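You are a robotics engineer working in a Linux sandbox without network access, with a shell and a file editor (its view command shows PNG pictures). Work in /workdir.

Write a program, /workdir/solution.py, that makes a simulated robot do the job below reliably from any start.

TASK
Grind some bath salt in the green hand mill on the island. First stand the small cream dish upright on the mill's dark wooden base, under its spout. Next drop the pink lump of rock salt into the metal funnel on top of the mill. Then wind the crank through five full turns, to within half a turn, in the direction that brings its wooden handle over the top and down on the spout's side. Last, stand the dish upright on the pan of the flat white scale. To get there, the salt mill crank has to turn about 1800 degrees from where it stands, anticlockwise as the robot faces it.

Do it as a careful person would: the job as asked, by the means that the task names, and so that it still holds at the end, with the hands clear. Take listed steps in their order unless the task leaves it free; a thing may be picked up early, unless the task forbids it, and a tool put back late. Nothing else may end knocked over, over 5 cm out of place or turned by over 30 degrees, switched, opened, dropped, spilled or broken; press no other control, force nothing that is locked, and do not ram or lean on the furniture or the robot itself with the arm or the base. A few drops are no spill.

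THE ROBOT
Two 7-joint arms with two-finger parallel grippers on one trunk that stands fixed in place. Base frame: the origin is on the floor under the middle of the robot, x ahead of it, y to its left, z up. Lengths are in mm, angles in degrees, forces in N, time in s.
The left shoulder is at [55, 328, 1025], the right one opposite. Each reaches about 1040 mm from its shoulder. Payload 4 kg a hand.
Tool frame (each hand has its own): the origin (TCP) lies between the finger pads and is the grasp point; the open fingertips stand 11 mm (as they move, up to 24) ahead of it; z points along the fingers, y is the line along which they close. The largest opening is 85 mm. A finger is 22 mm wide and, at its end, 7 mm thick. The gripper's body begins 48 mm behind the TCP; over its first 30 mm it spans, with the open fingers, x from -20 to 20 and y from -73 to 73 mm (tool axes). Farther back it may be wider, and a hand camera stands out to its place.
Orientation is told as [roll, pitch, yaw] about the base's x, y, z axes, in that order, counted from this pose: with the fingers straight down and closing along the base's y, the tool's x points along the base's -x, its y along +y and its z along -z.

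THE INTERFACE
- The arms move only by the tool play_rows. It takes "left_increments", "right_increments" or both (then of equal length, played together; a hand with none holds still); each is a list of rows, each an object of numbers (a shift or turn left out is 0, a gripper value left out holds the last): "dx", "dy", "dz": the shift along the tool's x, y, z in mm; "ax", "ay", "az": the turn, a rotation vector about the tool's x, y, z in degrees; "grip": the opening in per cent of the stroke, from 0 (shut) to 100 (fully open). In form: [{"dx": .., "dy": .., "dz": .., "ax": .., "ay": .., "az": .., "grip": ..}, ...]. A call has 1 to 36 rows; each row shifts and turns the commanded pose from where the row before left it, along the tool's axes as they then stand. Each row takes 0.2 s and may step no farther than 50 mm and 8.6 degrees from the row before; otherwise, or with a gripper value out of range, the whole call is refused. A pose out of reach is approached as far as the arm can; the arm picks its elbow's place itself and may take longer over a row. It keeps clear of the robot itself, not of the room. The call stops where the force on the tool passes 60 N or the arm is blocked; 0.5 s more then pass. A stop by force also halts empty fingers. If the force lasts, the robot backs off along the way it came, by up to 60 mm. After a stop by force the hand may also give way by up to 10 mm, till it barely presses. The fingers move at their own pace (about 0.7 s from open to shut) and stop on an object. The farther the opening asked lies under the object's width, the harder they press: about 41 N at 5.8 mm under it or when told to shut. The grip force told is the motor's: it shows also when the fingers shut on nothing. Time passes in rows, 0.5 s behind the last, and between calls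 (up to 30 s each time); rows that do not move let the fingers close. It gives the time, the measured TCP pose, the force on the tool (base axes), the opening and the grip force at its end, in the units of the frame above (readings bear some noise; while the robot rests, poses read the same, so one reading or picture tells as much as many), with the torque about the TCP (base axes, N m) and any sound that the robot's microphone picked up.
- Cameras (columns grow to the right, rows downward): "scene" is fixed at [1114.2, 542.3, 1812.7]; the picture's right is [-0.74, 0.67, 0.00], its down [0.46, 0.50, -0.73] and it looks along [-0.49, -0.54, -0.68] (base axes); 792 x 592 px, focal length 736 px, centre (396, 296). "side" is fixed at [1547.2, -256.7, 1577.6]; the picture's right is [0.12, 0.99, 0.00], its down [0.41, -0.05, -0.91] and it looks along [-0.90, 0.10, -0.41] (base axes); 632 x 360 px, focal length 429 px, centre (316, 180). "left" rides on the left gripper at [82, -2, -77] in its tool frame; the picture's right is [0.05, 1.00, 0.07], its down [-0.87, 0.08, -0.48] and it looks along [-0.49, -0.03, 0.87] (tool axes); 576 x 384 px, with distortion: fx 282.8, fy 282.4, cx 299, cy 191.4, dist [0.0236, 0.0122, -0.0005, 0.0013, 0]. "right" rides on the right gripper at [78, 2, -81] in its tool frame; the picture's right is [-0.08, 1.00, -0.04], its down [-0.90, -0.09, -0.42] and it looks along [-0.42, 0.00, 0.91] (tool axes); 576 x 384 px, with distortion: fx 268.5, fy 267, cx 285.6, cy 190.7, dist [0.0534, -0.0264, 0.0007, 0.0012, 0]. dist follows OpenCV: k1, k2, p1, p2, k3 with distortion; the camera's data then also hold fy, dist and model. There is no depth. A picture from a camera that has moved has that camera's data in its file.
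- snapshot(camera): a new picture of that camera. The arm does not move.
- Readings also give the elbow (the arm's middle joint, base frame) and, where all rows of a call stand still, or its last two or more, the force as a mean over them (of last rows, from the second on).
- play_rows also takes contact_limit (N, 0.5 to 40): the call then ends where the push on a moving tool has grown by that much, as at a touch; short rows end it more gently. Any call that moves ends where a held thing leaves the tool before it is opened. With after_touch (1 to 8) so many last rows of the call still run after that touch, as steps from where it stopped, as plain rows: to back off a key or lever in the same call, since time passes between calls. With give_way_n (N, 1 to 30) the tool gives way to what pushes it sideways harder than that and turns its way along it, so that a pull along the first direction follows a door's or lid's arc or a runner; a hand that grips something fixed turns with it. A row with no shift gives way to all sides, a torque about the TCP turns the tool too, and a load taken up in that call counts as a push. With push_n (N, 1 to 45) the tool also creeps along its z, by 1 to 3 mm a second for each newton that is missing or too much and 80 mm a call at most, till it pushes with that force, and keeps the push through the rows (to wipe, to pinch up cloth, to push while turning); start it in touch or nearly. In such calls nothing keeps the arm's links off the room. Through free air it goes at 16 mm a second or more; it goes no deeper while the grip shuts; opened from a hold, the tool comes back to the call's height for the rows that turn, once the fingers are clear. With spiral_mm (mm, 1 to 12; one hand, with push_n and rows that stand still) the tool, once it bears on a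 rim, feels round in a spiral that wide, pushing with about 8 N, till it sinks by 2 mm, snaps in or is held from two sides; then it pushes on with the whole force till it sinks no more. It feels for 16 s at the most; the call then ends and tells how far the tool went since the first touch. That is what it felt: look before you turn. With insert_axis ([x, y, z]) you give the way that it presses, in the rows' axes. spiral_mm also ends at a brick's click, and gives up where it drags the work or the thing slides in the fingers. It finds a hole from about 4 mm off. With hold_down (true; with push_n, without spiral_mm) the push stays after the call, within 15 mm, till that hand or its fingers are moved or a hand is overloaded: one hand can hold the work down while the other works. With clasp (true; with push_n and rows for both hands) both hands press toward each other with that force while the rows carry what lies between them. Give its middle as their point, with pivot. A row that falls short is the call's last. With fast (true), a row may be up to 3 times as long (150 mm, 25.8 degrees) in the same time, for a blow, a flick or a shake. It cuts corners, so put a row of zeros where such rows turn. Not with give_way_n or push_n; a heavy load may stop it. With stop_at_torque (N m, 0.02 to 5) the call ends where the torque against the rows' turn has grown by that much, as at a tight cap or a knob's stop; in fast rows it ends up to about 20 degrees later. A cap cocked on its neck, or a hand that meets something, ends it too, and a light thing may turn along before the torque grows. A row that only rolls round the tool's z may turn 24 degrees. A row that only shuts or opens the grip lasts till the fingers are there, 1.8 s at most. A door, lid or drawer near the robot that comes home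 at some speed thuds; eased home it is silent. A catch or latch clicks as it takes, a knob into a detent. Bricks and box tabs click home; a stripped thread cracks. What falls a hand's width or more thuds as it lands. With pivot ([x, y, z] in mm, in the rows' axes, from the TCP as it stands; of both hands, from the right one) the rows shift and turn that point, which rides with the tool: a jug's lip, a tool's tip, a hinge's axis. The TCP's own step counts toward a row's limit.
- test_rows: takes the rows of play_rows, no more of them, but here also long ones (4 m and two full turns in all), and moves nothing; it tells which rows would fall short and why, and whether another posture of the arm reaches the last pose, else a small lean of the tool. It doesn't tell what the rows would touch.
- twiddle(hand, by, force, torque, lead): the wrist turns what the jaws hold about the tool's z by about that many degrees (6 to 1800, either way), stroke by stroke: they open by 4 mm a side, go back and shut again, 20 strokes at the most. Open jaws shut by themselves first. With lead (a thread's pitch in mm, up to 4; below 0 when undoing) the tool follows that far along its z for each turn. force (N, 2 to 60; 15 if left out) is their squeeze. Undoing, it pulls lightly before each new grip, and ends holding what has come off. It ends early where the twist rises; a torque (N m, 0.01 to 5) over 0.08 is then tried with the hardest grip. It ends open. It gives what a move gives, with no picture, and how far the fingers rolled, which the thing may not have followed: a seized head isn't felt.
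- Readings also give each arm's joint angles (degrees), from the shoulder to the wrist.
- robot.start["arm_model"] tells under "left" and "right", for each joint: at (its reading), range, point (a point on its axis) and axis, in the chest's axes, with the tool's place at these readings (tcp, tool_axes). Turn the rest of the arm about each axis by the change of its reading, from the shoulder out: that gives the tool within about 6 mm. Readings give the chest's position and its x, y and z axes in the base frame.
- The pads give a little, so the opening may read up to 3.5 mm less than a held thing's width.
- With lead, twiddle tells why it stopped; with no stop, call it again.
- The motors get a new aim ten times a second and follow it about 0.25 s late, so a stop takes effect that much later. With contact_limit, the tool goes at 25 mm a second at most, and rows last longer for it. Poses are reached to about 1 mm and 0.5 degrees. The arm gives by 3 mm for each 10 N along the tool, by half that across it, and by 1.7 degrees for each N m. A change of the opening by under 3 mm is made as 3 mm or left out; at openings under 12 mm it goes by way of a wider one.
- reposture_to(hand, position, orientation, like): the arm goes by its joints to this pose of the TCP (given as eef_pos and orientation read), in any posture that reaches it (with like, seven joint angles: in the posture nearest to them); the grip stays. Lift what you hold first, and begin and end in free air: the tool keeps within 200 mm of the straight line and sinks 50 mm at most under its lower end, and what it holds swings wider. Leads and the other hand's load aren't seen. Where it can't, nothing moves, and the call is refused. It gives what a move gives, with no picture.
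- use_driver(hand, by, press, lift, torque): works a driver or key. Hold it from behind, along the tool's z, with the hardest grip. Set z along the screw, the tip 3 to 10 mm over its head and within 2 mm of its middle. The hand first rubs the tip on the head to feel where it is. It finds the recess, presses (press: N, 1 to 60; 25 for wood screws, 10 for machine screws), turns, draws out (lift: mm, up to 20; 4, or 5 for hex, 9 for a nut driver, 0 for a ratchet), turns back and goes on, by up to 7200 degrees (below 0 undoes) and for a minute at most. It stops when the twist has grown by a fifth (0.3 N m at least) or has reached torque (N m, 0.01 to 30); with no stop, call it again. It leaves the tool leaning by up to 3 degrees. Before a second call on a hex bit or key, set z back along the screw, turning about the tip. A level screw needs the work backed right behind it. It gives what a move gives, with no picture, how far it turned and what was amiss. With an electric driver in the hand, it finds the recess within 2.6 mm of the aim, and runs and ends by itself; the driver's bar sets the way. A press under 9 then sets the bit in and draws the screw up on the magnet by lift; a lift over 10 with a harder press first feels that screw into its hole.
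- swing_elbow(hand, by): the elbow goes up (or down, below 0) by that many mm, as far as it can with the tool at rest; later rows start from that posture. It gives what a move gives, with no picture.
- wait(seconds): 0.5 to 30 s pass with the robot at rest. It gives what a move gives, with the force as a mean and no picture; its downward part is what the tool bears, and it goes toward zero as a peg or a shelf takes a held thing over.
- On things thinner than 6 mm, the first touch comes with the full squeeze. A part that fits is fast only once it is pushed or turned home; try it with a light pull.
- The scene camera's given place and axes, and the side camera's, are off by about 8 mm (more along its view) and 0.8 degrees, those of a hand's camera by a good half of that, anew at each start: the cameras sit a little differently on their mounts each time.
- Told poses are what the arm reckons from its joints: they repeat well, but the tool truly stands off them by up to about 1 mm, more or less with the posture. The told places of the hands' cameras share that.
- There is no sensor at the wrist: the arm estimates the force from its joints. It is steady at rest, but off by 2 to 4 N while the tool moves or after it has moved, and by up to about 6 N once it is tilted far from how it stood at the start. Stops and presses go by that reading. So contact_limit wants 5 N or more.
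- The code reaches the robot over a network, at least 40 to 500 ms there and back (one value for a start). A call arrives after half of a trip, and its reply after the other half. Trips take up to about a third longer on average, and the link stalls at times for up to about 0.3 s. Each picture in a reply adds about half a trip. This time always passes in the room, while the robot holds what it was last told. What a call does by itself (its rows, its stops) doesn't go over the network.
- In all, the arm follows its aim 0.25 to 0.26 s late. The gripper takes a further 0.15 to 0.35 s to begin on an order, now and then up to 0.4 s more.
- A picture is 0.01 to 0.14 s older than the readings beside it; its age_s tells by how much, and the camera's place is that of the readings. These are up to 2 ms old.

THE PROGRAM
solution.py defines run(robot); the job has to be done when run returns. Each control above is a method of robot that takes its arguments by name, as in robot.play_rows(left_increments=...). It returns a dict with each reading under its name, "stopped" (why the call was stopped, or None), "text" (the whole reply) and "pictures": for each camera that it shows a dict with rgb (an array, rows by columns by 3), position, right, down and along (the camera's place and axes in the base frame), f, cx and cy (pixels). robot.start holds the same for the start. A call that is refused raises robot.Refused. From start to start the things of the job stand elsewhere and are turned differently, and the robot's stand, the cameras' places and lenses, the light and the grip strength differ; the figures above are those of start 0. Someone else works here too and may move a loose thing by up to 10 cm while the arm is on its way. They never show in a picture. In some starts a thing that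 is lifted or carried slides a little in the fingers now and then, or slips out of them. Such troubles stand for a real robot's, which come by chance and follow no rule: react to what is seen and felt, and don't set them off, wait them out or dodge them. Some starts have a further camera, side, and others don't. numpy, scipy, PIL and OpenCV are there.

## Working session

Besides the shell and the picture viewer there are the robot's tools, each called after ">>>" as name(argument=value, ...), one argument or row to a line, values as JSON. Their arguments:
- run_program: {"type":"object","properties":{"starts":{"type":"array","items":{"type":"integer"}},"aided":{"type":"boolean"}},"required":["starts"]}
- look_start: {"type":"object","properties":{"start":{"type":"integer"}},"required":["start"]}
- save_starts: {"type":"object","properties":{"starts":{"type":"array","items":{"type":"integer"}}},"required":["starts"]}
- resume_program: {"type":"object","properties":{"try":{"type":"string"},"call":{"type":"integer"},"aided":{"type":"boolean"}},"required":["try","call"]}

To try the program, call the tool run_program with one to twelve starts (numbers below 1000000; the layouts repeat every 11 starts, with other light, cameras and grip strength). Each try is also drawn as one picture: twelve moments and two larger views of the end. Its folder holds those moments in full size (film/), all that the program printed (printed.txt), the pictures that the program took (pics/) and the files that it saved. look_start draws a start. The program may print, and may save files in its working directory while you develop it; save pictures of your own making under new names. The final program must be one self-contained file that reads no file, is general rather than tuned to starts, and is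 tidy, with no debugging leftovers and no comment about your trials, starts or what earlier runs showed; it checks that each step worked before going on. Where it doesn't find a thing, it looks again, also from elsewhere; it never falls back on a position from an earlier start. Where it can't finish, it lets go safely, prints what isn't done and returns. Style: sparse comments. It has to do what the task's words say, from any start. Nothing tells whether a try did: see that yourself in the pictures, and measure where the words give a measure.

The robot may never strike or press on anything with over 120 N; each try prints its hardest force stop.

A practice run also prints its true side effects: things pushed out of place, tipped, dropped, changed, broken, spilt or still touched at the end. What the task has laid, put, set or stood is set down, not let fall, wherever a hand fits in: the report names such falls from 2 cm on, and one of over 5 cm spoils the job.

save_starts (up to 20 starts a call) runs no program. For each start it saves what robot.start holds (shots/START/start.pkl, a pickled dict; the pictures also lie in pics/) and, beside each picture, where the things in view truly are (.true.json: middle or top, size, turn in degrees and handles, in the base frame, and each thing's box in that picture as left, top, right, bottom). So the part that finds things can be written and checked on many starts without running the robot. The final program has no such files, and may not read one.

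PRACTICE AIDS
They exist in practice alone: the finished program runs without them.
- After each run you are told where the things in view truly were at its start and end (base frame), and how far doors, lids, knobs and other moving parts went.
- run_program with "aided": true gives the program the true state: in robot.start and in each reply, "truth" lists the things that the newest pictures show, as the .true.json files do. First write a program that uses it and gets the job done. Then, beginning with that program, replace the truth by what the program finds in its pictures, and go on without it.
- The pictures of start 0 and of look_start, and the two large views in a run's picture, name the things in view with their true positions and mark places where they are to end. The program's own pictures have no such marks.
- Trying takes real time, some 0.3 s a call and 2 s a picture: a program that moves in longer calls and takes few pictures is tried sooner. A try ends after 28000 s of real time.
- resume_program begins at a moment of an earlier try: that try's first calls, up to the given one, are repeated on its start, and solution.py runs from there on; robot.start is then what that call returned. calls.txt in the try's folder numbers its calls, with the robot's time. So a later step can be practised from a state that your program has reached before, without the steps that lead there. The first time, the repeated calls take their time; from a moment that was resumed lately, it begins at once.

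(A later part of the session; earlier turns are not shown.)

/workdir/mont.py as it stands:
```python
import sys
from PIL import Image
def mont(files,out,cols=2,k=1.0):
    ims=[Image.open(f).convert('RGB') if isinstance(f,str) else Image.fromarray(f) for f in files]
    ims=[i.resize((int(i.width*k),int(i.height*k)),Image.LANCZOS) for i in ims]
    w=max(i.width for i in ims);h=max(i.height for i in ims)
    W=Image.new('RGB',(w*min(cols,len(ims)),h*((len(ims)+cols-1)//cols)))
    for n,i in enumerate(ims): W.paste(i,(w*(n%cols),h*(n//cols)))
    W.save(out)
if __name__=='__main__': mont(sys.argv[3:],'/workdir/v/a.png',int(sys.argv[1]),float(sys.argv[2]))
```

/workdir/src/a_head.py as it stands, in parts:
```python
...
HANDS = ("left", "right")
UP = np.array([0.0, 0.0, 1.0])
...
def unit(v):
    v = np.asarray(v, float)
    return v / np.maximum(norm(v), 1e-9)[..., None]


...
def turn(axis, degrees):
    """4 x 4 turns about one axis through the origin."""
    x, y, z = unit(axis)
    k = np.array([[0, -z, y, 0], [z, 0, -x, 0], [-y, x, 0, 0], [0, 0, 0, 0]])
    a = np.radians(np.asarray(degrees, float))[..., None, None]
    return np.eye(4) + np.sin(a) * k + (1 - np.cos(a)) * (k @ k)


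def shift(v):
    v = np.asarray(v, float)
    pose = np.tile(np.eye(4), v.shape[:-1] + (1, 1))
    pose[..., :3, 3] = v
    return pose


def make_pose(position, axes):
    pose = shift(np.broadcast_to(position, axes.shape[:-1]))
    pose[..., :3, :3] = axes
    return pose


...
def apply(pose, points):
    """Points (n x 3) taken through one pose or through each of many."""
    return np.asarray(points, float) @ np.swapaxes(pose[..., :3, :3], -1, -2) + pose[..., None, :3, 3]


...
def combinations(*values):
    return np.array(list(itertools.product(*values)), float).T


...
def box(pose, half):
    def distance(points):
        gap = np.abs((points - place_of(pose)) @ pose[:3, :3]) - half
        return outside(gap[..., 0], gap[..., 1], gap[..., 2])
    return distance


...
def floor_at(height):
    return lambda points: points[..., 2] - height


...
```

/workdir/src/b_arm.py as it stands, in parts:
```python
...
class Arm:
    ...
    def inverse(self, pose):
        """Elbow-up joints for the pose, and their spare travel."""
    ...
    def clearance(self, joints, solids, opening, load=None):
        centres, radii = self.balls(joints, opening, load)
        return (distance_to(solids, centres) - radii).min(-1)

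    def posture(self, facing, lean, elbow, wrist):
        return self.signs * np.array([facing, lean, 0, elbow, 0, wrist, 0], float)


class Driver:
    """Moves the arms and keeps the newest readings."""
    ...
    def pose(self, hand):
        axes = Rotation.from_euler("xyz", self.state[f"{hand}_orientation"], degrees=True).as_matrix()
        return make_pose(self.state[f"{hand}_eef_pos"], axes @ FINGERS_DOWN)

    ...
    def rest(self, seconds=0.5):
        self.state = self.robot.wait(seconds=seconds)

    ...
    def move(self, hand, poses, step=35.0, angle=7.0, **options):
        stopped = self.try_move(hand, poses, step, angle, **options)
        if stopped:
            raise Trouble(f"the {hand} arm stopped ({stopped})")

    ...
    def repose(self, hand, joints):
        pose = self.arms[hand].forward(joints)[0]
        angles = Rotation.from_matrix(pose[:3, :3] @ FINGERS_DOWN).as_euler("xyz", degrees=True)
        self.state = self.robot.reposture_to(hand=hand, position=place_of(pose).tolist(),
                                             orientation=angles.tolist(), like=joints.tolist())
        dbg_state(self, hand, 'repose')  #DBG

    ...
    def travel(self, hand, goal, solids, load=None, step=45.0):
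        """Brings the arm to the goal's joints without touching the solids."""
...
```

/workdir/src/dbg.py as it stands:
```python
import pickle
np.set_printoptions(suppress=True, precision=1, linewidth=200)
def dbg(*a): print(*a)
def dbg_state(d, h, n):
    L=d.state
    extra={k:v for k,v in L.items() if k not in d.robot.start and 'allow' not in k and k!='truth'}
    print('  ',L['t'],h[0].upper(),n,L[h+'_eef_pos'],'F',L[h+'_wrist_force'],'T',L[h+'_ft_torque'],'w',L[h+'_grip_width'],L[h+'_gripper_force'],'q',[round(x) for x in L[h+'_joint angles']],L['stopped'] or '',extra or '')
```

```bash
cd /workdir && sed -n '5,$p' runs/005_start2/printed.txt | sed 's/, /,/g; s/ q \[[^]]*\]//' | cut -c1-260; python3 -c "
import pickle
from mont import mont
S,T=pickle.load(open('runs/005_start2/shots.pkl','rb'))
print([s['tag'] for s in S])
mont([s['pic']['rgb'] for s in S],'v/a.png',4,.75)
"
```

```text
   22.5 R 9 [440.1,-399.0,950.9] F [-0.2,-1.5,0.2] T [0.2,-0.02,-0.15] w 85.2 0.1  
travel: joints off [-2. -0. -3.  0.  1. -0. -1.] elbow 4
   25.0 R 3 [440.1,-399.0,950.7] F [-0.1,-1.5,0.1] T [0.2,0.01,-0.15] w 0.0 21.9  {'left_mean force': [-0.05,1.23,-0.23],'right_mean force': [-0.18,-1.51,0.28]}
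   29.8 R 30 [440.4,-398.9,914.9] F [0.6,-0.9,2.1] T [0.06,0.16,-0.07] w 0.0 22.2 stopped in row 20 (right hand): the force on the tool changed by as much as was asked; the commanded pose now lies on the row's line,as far along as the tool got {'stopped in row
touch 0 stopped in row 20 (right hand): the force on the tool changed by as much as was asked; the commanded pose now lies on the row's line,as far along as the tool got
above 23.899999999999977
   30.8 R 2 [440.5,-399.0,914.9] F [0.7,-0.8,1.9] T [0.05,0.16,-0.05] w 0.0 21.4  {'left_mean force': [-0.33,0.83,-0.1],'right_mean force': [0.61,-0.89,2.04]}
   31.9 R 2 [440.5,-399.0,914.9] F [0.8,-1.0,2.0] T [0.07,0.15,-0.06] w 0.0 22.0  {'left_mean force': [-0.36,0.83,-0.1],'right_mean force': [0.71,-0.91,1.91]}
   33.0 R 2 [440.5,-399.0,914.9] F [0.8,-1.0,2.1] T [0.07,0.14,-0.06] w 0.0 22.2  {'left_mean force': [-0.38,0.84,-0.1],'right_mean force': [0.72,-0.9,1.9]}
   34.2 R 3 [440.7,-399.1,915.9] F [0.9,0.5,0.0] T [-0.14,0.22,-0.11] w 0.0 22.0  {'left_mean force': [-0.36,0.84,-0.1],'right_mean force': [0.86,0.48,0.19]}
   35.5 R 3 [440.8,-399.0,916.7] F [1.6,-0.1,-0.9] T [-0.07,0.43,-0.13] w 0.0 21.5  {'left_mean force': [-0.36,0.86,-0.09],'right_mean force': [1.51,-0.01,-0.87]}
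   36.7 R 3 [440.7,-399.0,918.1] F [-0.8,-0.2,-1.4] T [-0.17,0.16,-0.12] w 0.0 21.7  {'left_mean force': [-0.37,0.83,-0.1],'right_mean force': [-0.59,-0.1,-1.41]}
   37.9 R 3 [440.9,-399.1,919.1] F [-0.5,-0.5,-2.0] T [-0.15,0.15,-0.22] w 0.0 22.0  {'left_mean force': [-0.36,0.78,-0.09],'right_mean force': [-0.43,-0.24,-2.08]}
   39.2 R 3 [440.9,-399.2,919.9] F [-1.1,-1.5,-1.9] T [0.02,0.03,-0.18] w 0.0 22.2  {'left_mean force': [-0.39,0.77,-0.09],'right_mean force': [-1.08,-1.27,-1.98]}
   40.0 R 1 [439.5,-400.1,951.5] F [-0.4,-1.4,-1.2] T [0.03,0.06,-0.16] w 0.0 21.7  
   42.3 R 3 [439.7,-400.2,951.3] F [-0.3,-1.4,-1.2] T [0.04,0.07,-0.16] w 84.8 0.0  {'left_mean force': [-0.79,1.18,0.09],'right_mean force': [-0.41,-1.28,-1.12]}
   48.5 R 31 [439.1,-399.7,902.1] F [-0.1,-1.0,2.3] T [-0.05,0.18,0.09] w 84.8 0.2 stopped in row 28 (right hand): the force on the tool changed by as much as was asked; the commanded pose now lies on the row's line,as far along as the tool got {'stopped in ro
touch 85 stopped in row 28 (right hand): the force on the tool changed by as much as was asked; the commanded pose now lies on the row's line,as far along as the tool got
above 11.100000000000023
   49.5 R 2 [439.2,-399.7,902.1] F [-0.1,-1.1,2.2] T [-0.01,0.15,0.08] w 84.8 0.3  {'left_mean force': [-0.6,1.17,-0.04],'right_mean force': [-0.02,-1.14,2.26]}
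   50.6 R 2 [439.2,-399.7,902.1] F [0.0,-1.2,2.3] T [-0.02,0.16,0.09] w 84.8 0.3  {'left_mean force': [-0.58,1.19,-0.05],'right_mean force': [0.03,-1.15,2.2]}
   51.6 R 2 [439.2,-399.7,902.1] F [0.0,-1.2,2.1] T [-0.04,0.18,0.11] w 84.8 0.1  {'left_mean force': [-0.56,1.2,-0.06],'right_mean force': [0.05,-1.16,2.19]}
   52.9 R 3 [439.4,-399.9,903.1] F [-0.7,-1.4,1.0] T [0.03,0.1,-0.03] w 84.8 0.0  {'left_mean force': [-0.56,1.18,-0.05],'right_mean force': [-0.63,-1.27,1.01]}
   54.3 R 3 [439.4,-400.3,904.2] F [-0.6,-0.5,0.1] T [-0.08,0.19,-0.04] w 84.8 0.0  {'left_mean force': [-0.56,1.16,-0.05],'right_mean force': [-0.67,-0.42,0.17]}
   55.5 R 3 [439.4,-400.1,905.4] F [-0.6,-0.1,-1.3] T [-0.04,0.12,-0.09] w 84.8 0.0  {'left_mean force': [-0.56,1.17,-0.07],'right_mean force': [-0.61,-0.06,-1.18]}
   56.8 R 3 [439.4,-399.9,906.2] F [-1.7,-0.8,-1.6] T [0.08,0.0,-0.14] w 84.8 0.1  {'left_mean force': [-0.57,1.16,-0.09],'right_mean force': [-1.57,-0.78,-1.53]}
   58.0 R 3 [439.3,-400.1,907.1] F [-0.8,-1.1,-1.3] T [0.12,0.06,-0.11] w 84.8 0.0  {'left_mean force': [-0.57,1.15,-0.1],'right_mean force': [-0.87,-0.93,-1.19]}
   59.1 R 2 [440.1,-400.0,951.3] F [-0.1,-1.9,-0.5] T [0.17,0.16,-0.13] w 84.8 0.0  
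   61.9 R 9 [470.9,-521.8,1297.0] F [-0.3,-1.2,0.2] T [0.15,0.27,-0.19] w 84.8 0.1  
travel: joints off [ 5. -0.  7.  0. -2. -0.  1.] elbow 5
60.0 -30.0 180.0 19.96722140110071 19.96722140110071
   64.5 L 3 [499.6,446.3,1296.8] F [-0.9,1.5,-0.7] T [-0.42,-0.06,-0.02] w 31.6 0.0  {'left_mean force': [-0.78,1.49,-0.76],'right_mean force': [-0.38,-2.1,0.46]}
   69.8 L 22 [543.6,-242.6,976.6] F [0.2,0.4,0.1] T [0.04,0.18,-0.07] w 31.6 0.2  
travel: joints off [ -5.   1. -10.  -1.  12.   1.  -8.] elbow 25
pre [('salt dish',[543.0,-305.0,912.0],116.0,0,None),('rock salt lump',[463.0,-487.0,901.0],-137.0,0,None),('salt mill',[711.0,-128.0,1020.0],-145.0,0,None),('salt mill crank',[653.0,-217.0,1119.0],None,None,0.0)]
   71.0 L 1 [542.9,-241.6,976.9] F [-0.5,0.1,0.0] T [0.06,-0.06,0.0] w 31.6 0.1  
   72.8 L 6 [561.0,-262.8,934.4] F [-0.4,0.4,-0.1] T [-0.06,-0.01,0.24] w 31.6 0.0  
at [('salt dish',[543.0,-305.0,912.0],116.0,0,None),('rock salt lump',[463.0,-487.0,901.0],-137.0,0,None),('salt mill',[711.0,-128.0,1020.0],-145.0,0,None),('salt mill crank',[653.0,-217.0,1119.0],None,None,0.0)]
   74.8 L 3 [561.0,-262.5,934.1] F [-0.2,-0.6,0.4] T [-0.06,0.03,0.16] w 6.0 26.2  {'left_mean force': [-0.17,-0.21,-0.04],'right_mean force': [-0.95,-2.19,2.25]}
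gripped [('salt dish',[545.0,-303.0,913.0],117.0,2,None),('rock salt lump',[463.0,-487.0,901.0],-137.0,0,None),('salt mill',[711.0,-128.0,1020.0],-145.0,0,None),('salt mill crank',[653.0,-217.0,1119.0],None,None,0.0)]
   76.5 L 4 [560.4,-262.5,969.0] F [-1.3,0.0,-1.3] T [0.0,-0.28,0.09] w 6.0 25.7  
lifted [('salt dish',[544.0,-303.0,947.0],116.0,1,None),('rock salt lump',[463.0,-487.0,901.0],-137.0,0,None),('salt mill',[711.0,-128.0,1020.0],-145.0,0,None),('salt mill crank',[653.0,-217.0,1119.0],None,None,0.0)]
   80.1 L 13 [704.4,-50.5,970.0] F [0.4,0.3,-1.6] T [0.04,-0.07,-0.02] w 6.0 25.4  
over [('salt dish',[688.0,-91.0,948.0],116.0,1,None),('rock salt lump',[463.0,-487.0,901.0],-137.0,0,None),('salt mill',[711.0,-128.0,1020.0],-145.0,0,None),('salt mill crank',[653.0,-217.0,1119.0],None,None,0.0)]
   84.6 L 18 [704.7,-50.4,950.2] F [-0.2,0.4,0.4] T [-0.05,-0.08,0.2] w 6.0 25.8 stopped in row 18 (left hand): the force on the tool changed by as much as was asked; the commanded pose now lies on the row's line,as far along as the tool got {'stopped in row 1
stopped in row 18 (left hand): the force on the tool changed by as much as was asked; the commanded pose now lies on the row's line,as far along as the tool got
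down [('salt dish',[688.0,-91.0,928.0],116.0,1,None),('rock salt lump',[463.0,-487.0,901.0],-137.0,0,None),('salt mill',[711.0,-128.0,1020.0],-145.0,0,None),('salt mill crank',[653.0,-217.0,1119.0],None,None,0.0)]
   86.5 L 3 [704.7,-50.4,950.2] F [-0.2,0.4,0.0] T [-0.08,-0.1,0.2] w 32.0 0.0  {'left_mean force': [-0.18,0.4,0.08],'right_mean force': [-0.54,-2.08,2.02]}
   88.3 L 6 [686.8,-30.3,993.5] F [0.1,0.0,-0.6] T [-0.05,-0.15,-0.07] w 32.0 0.1  
placed [('salt dish',[688.0,-91.0,928.0],117.0,0,None),('rock salt lump',[463.0,-487.0,901.0],-137.0,0,None),('salt mill',[711.0,-128.0,1020.0],-145.0,0,None),('salt mill crank',[653.0,-217.0,1119.0],None,None,0.0)]
   93.8 L 18 [472.6,520.1,1297.2] F [1.0,0.7,0.1] T [-0.37,0.2,-0.12] w 32.0 0.0  
travel: joints off [-2.  0. -2.  0.  0. -0. -0.] elbow 2
   95.7 R 3 [471.7,-521.7,1296.9] F [-0.6,-2.2,0.2] T [0.16,-0.03,-0.01] w 44.9 0.1  {'left_mean force': [1.04,0.8,0.04],'right_mean force': [-0.6,-2.08,0.34]}
   98.4 R 9 [463.1,-486.6,968.1] F [0.5,-1.6,1.1] T [0.13,0.11,-0.04] w 44.9 0.2  
travel: joints off [ 5. -0.  6.  0. -2.  0.  2.] elbow 12
lump [('salt dish',[688.0,-91.0,928.0],117.0,0,None),('rock salt lump',[463.0,-487.0,901.0],-137.0,0,None),('salt mill',[711.0,-128.0,1020.0],-145.0,0,None),('salt mill crank',[653.0,-217.0,1119.0],None,None,0.0)]
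   100.5 R 6 [463.1,-486.6,917.8] F [-0.7,-1.7,0.3] T [0.31,-0.05,-0.08] w 44.9 0.0  
   102.3 R 3 [463.0,-486.6,918.1] F [-0.7,-1.7,0.5] T [0.34,-0.05,-0.06] w 25.2 24.2  {'left_mean force': [0.3,2.23,-0.7],'right_mean force': [-0.89,-1.66,0.38]}
lumpg [('salt dish',[688.0,-91.0,928.0],117.0,0,None),('rock salt lump',[464.0,-486.0,902.0],-138.0,0,None),('salt mill',[711.0,-128.0,1020.0],-145.0,0,None),('salt mill crank',[653.0,-217.0,1119.0],None,None,0.0)]
   104.4 R 5 [462.5,-487.2,968.1] F [1.1,-1.5,-1.4] T [0.03,0.35,-0.09] w 25.2 24.3  
   108.8 R 17 [692.7,-149.2,1194.2] F [0.8,-2.0,1.2] T [0.15,0.32,0.02] w 25.2 24.0  
travel: joints off [-2.  0. -4. -0.  3.  0. -1.] elbow 6
overfunnel [('salt dish',[688.0,-91.0,928.0],117.0,0,None),('rock salt lump',[701.0,-149.0,1180.0],-106.0,30,None),('salt mill',[711.0,-128.0,1020.0],-145.0,0,None),('salt mill crank',[653.0,-217.0,1119.0],None,None,0.0)]
   110.9 R 6 [718.5,-149.7,1149.5] F [0.1,-0.5,2.7] T [-0.11,0.17,0.07] w 25.2 24.3  
   112.6 R 3 [718.3,-149.6,1149.6] F [0.3,-0.8,2.7] T [-0.06,0.15,0.1] w 40.0 0.1  {'left_mean force': [0.04,1.46,0.67],'right_mean force': [0.25,-0.7,2.83]}
   114.4 R 6 [692.7,-148.7,1193.0] F [0.6,-1.7,1.4] T [0.14,0.27,-0.05] w 40.0 0.1  
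dropped [('salt dish',[688.0,-91.0,928.0],117.0,0,None),('rock salt lump',[716.0,-146.0,1094.0],-123.0,90,None),('salt mill',[711.0,-128.0,1020.0],-145.0,0,None),('salt mill crank',[653.0,-217.0,1119.0],None,None,0.0)]
crank 30.0 60.0 180.0 24.97390381027475 23.33769711814851
   116.3 R 3 [692.5,-149.2,1193.3] F [0.8,-2.6,2.6] T [0.38,0.49,0.03] w 60.0 0.1  {'left_mean force': [0.14,1.74,0.61],'right_mean force': [0.69,-2.42,2.33]}
   124.6 R 36 [611.3,-166.9,1231.0] F [-1.8,-2.0,3.7] T [0.31,0.46,0.12] w 60.0 0.0  
   127.3 R 10 [590.9,-213.2,1156.4] F [1.1,-0.7,3.3] T [0.28,0.68,-0.03] w 60.0 0.0  
travel: joints off [-17.   1. -19.  -0.   3.   4.  -1.] elbow 22
prehandle [('salt dish',[688.0,-91.0,928.0],117.0,0,None),('rock salt lump',[716.0,-146.0,1094.0],-123.0,90,None),('salt mill',[711.0,-128.0,1020.0],-145.0,0,None),('salt mill crank',[653.0,-217.0,1119.0],None,None,0.0)]
   129.3 R 6 [633.4,-228.8,1134.3] F [-2.0,-1.2,3.1] T [0.18,0.41,-0.09] w 60.0 0.1  
athandle [('salt dish',[688.0,-91.0,928.0],117.0,0,None),('rock salt lump',[716.0,-146.0,1094.0],-123.0,90,None),('salt mill',[711.0,-128.0,1020.0],-145.0,0,None),('salt mill crank',[653.0,-217.0,1119.0],None,None,0.0)]
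   132.4 R 3 [633.5,-229.0,1133.8] F [-2.4,-2.8,1.5] T [0.18,0.43,0.04] w 21.6 15.0  {'left_mean force': [0.49,1.53,0.9],'right_mean force': [-2.12,-1.69,3.55]}
   134.1 R 5 [597.4,-177.1,1115.8] F [1.5,-2.9,6.6] T [-0.03,0.39,-0.12] w 21.6 16.0  
   135.7 R 5 [581.0,-153.5,1043.5] F [-0.1,-4.2,7.5] T [0.36,0.54,0.13] w 21.6 15.6  
   137.4 R 5 [596.2,-175.1,981.7] F [-0.8,-1.8,9.4] T [0.16,0.42,0.07] w 21.6 14.9  
   139.0 R 5 [631.1,-226.0,950.3] F [-1.3,3.5,5.3] T [0.24,0.56,-0.16] w 21.6 14.6  
   141.2 R 5 [670.8,-284.8,973.1] F [3.9,-0.5,0.0] T [0.22,0.41,-0.28] w 21.6 14.9  
   142.8 R 5 [682.6,-302.8,1046.6] F [-5.5,-2.2,1.3] T [0.21,0.14,0.05] w 21.6 15.9  
   144.9 R 5 [669.6,-280.8,1106.5] F [-3.9,-4.9,1.6] T [0.54,0.31,0.19] w 21.6 15.2  
   146.6 R 5 [634.7,-229.2,1136.0] F [1.8,-5.3,-4.0] T [0.32,0.52,0.09] w 21.6 15.9  
turn360 [('salt dish',[688.0,-91.0,928.0],117.0,0,None),('rock salt lump',[715.0,-146.0,1094.0],-123.0,90,None),('salt mill',[711.0,-128.0,1020.0],-146.0,0,None),('salt mill crank',[655.0,-221.0,1119.0],None,None,356.0)]
   149.9 R 9 [580.3,-150.9,1051.0] F [0.9,0.3,7.1] T [0.34,0.54,0.13] w 21.6 14.9  
   152.8 R 9 [631.2,-226.7,948.6] F [-2.1,3.7,-0.3] T [0.11,0.16,-0.01] w 21.2 14.6  
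   155.8 R 9 [682.8,-306.4,1048.5] F [-5.0,-1.3,-0.6] T [0.22,-0.01,-0.12] w 21.6 15.4  
   158.2 R 9 [636.5,-231.0,1132.9] F [2.8,-6.2,-1.6] T [0.53,0.34,0.22] w 21.6 14.6  
turn720 [('salt dish',[687.0,-90.0,928.0],116.0,0,None),('rock salt lump',[713.0,-146.0,1094.0],-124.0,90,None),('salt mill',[709.0,-128.0,1020.0],-146.0,0,None),('salt mill crank',[652.0,-220.0,1119.0],None,None,716.3)]
   163.9 R 36 [654.7,-260.9,958.3] F [-3.6,-3.1,-5.6] T [0.13,0.28,0.02] w 21.6 14.4 stopped in row 21 (right hand): the held thing left the tool; the commanded pose is now the measured one {'stopped in row 21 (right hand)': 'the held thing left the tool; the 
the right arm stopped (stopped in row 21 (right hand): the held thing left the tool; the commanded pose is now the measured one)
                                                                                                                                                                                                                                                                    
['pre', 'at', 'gripped', 'lifted', 'over', 'down', 'placed', 'lump', 'lumpg', 'overfunnel', 'dropped', 'prehandle', 'athandle', 'turn360', 'turn720']
```

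View /workdir/v/a.png

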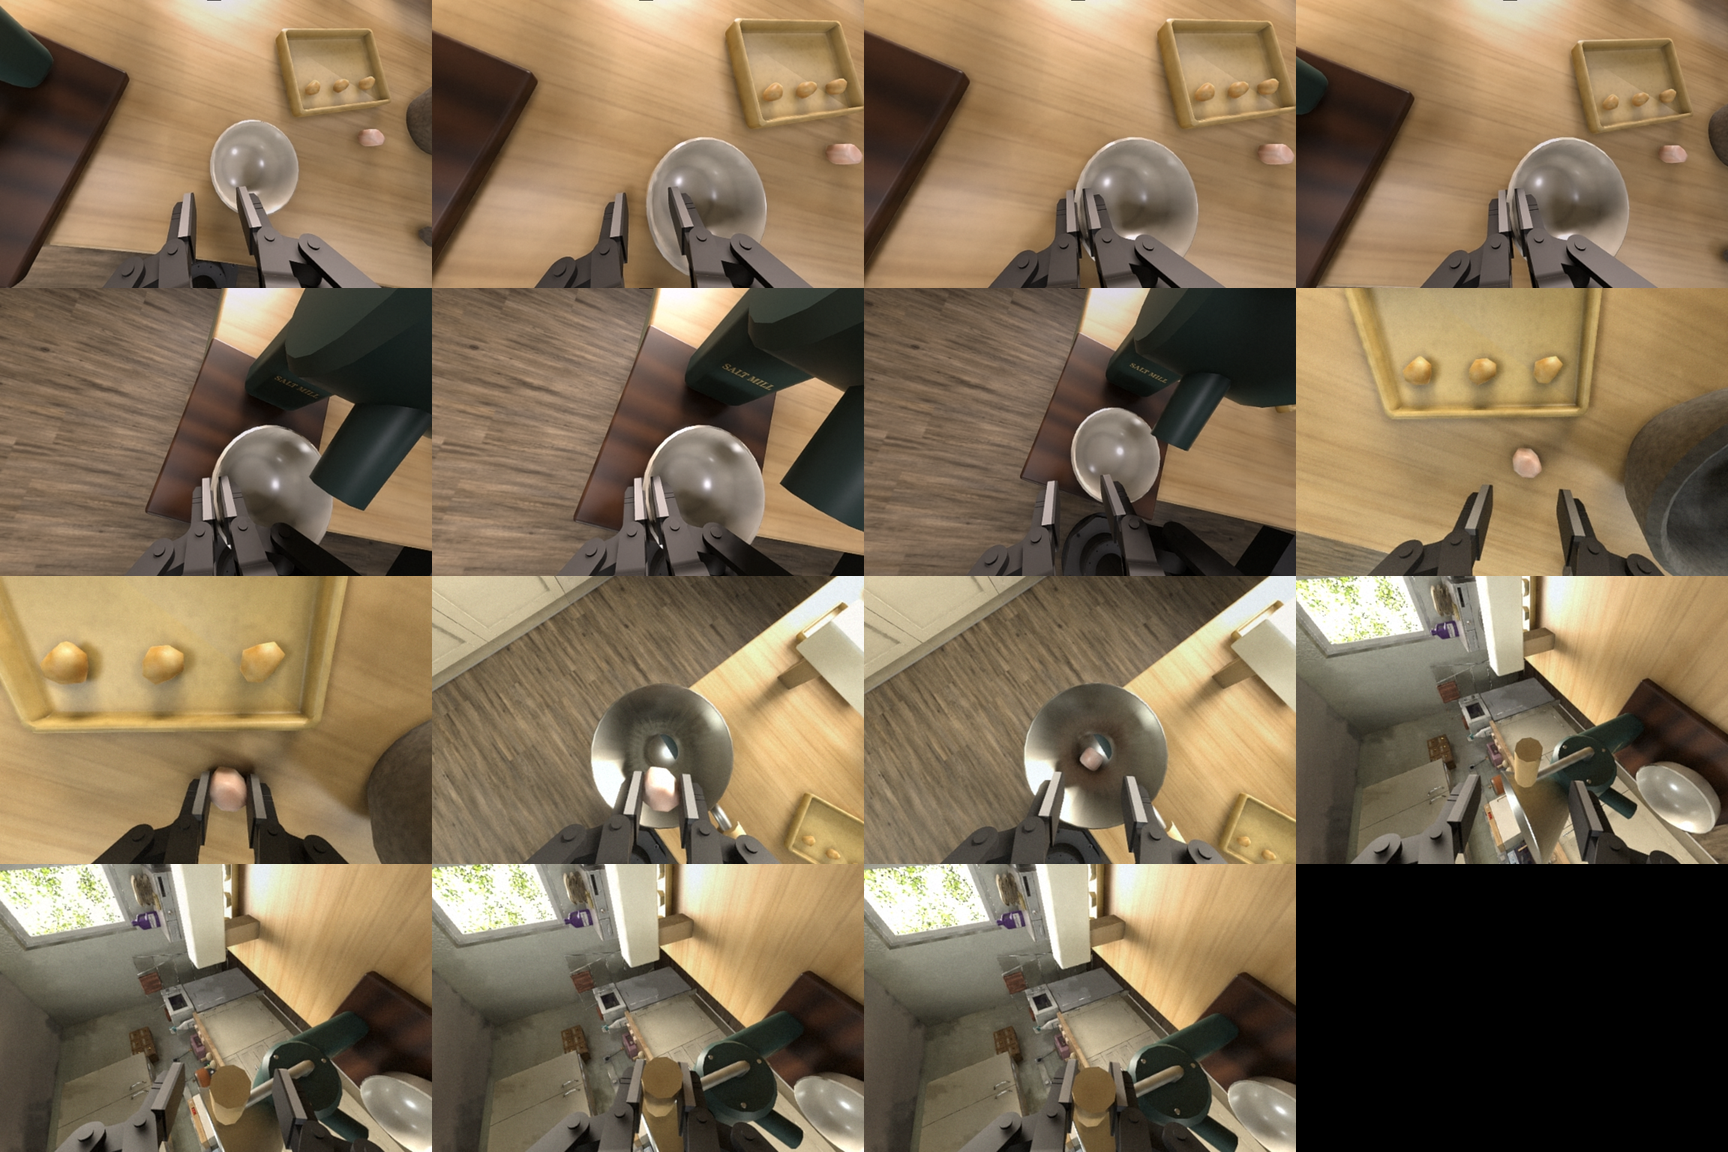

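```bash
cd /workdir && cat > src/e5.py <<'E'
def run(robot):
    d=Driver(robot); shots=[]
    T={t['name']:t for t in robot.start['truth']}
    mount={}
    for h in HANDS:
        p=robot.start['pictures'][h]
        mount[h]=np.linalg.inv(d.pose(h))@make_pose(p['position'],np.column_stack([p['right'],p['down'],p['along']]))
    def st(): return {k:v for k,v in d.state.items() if k not in('pictures','truth','text')}
    for c,p in robot.start['pictures'].items(): shots.append(dict(tag='start',cam=c,pic=p,state=st()))
    def snap(h,tag):
        d.rest()
        r=robot.snapshot(camera=h); shots.append(dict(tag=tag,cam=h,pic=r['pictures'][h],state=st())); T.update({t['name']:t for t in r['truth'] if t['name'] not in T}); shots[-1]['truth']=r['truth']
    m=T['salt mill']; zt=m['foot_top_z'][0]; M=shift([*m['centre'][:2],zt])@turn(UP,m['yaw'])
    solids=[floor_at(zt+60),box(M@shift([35,20,130]),[115,90,135])]
    for h,sg in zip(HANDS,(1,-1)):
        d.move(h,[shift([-45,0,120])@d.pose(h)])
        d.repose(h,d.arms[h].posture(0,0,62,88))
    for h,fs in (('left',(-28,12)),('right',(25,-10,-45))):
        for f in fs:
            d.travel(h,d.arms[h].posture(f,14,36,88),[floor_at(1200)]); snap(h,'survey')
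    snap('scene','survey')
    def look(hands,target,dirn,dist,tag):
        az,el,roll=combinations(range(0,360,20),(42,52,62,72,82),range(-90,91,30))
        eye=shift(target)@turn(UP,az)@turn([0,1,0],90-el)@shift([0,0,dist])@make_pose([0,0,0],np.array([[0,1.,0],[1,0,0],[0,0,-1]]))@turn(UP,roll)@turn([1,0,0],-7)
        off=np.degrees(np.arccos(np.clip(-eye[:,:3,2]@unit(dirn),-1,1))); best=None
        for h in hands:
            arm=d.arms[h]; q,sp=arm.inverse(eye@np.linalg.inv(mount[h])); cl=arm.clearance(q,solids,85)
            sc=np.where((sp>8)&(cl>40),-off-np.abs(q[:,6])/10-np.abs(q[:,4])/10+np.minimum(sp,20),-999); i=sc.argmax()
            if best is None or sc[i]>best[0]: best=(sc[i],h,q[i],off[i])
        if best[0]<-900: print('no view',tag); return
        _,h,q,o=best; print(tag,h,o)
        o=HANDS[h=='left']; d.travel(o,d.arms[o].posture(30 if o=='left' else -30,0,62,88),solids)
        try: d.travel(h,q,solids); snap(h,tag)
        except Trouble as e: print(e)
    X,Y=M[:3,0],M[:3,1]; c=apply(M,[[15,15,140]])[0]
    look(HANDS,c,-Y+UP*1.1,400,'mill'); look(HANDS,c,X+UP*1.1,400,'mill')
    look(HANDS,np.array(T['salt dish']['centre']),UP,260,'dish')
    look(HANDS,np.array(T['rock salt lump']['centre']),UP,260,'lump')
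    look(HANDS,np.array(T['herb scale pan']['top']),UP,340,'scale')
    pickle.dump((shots,T),open('shots.pkl','wb'))
    print(' '*3000)
E
cat src/a_head.py src/b_arm.py src/dbg.py src/e5.py > solution.py
```

```text
(no output)
```

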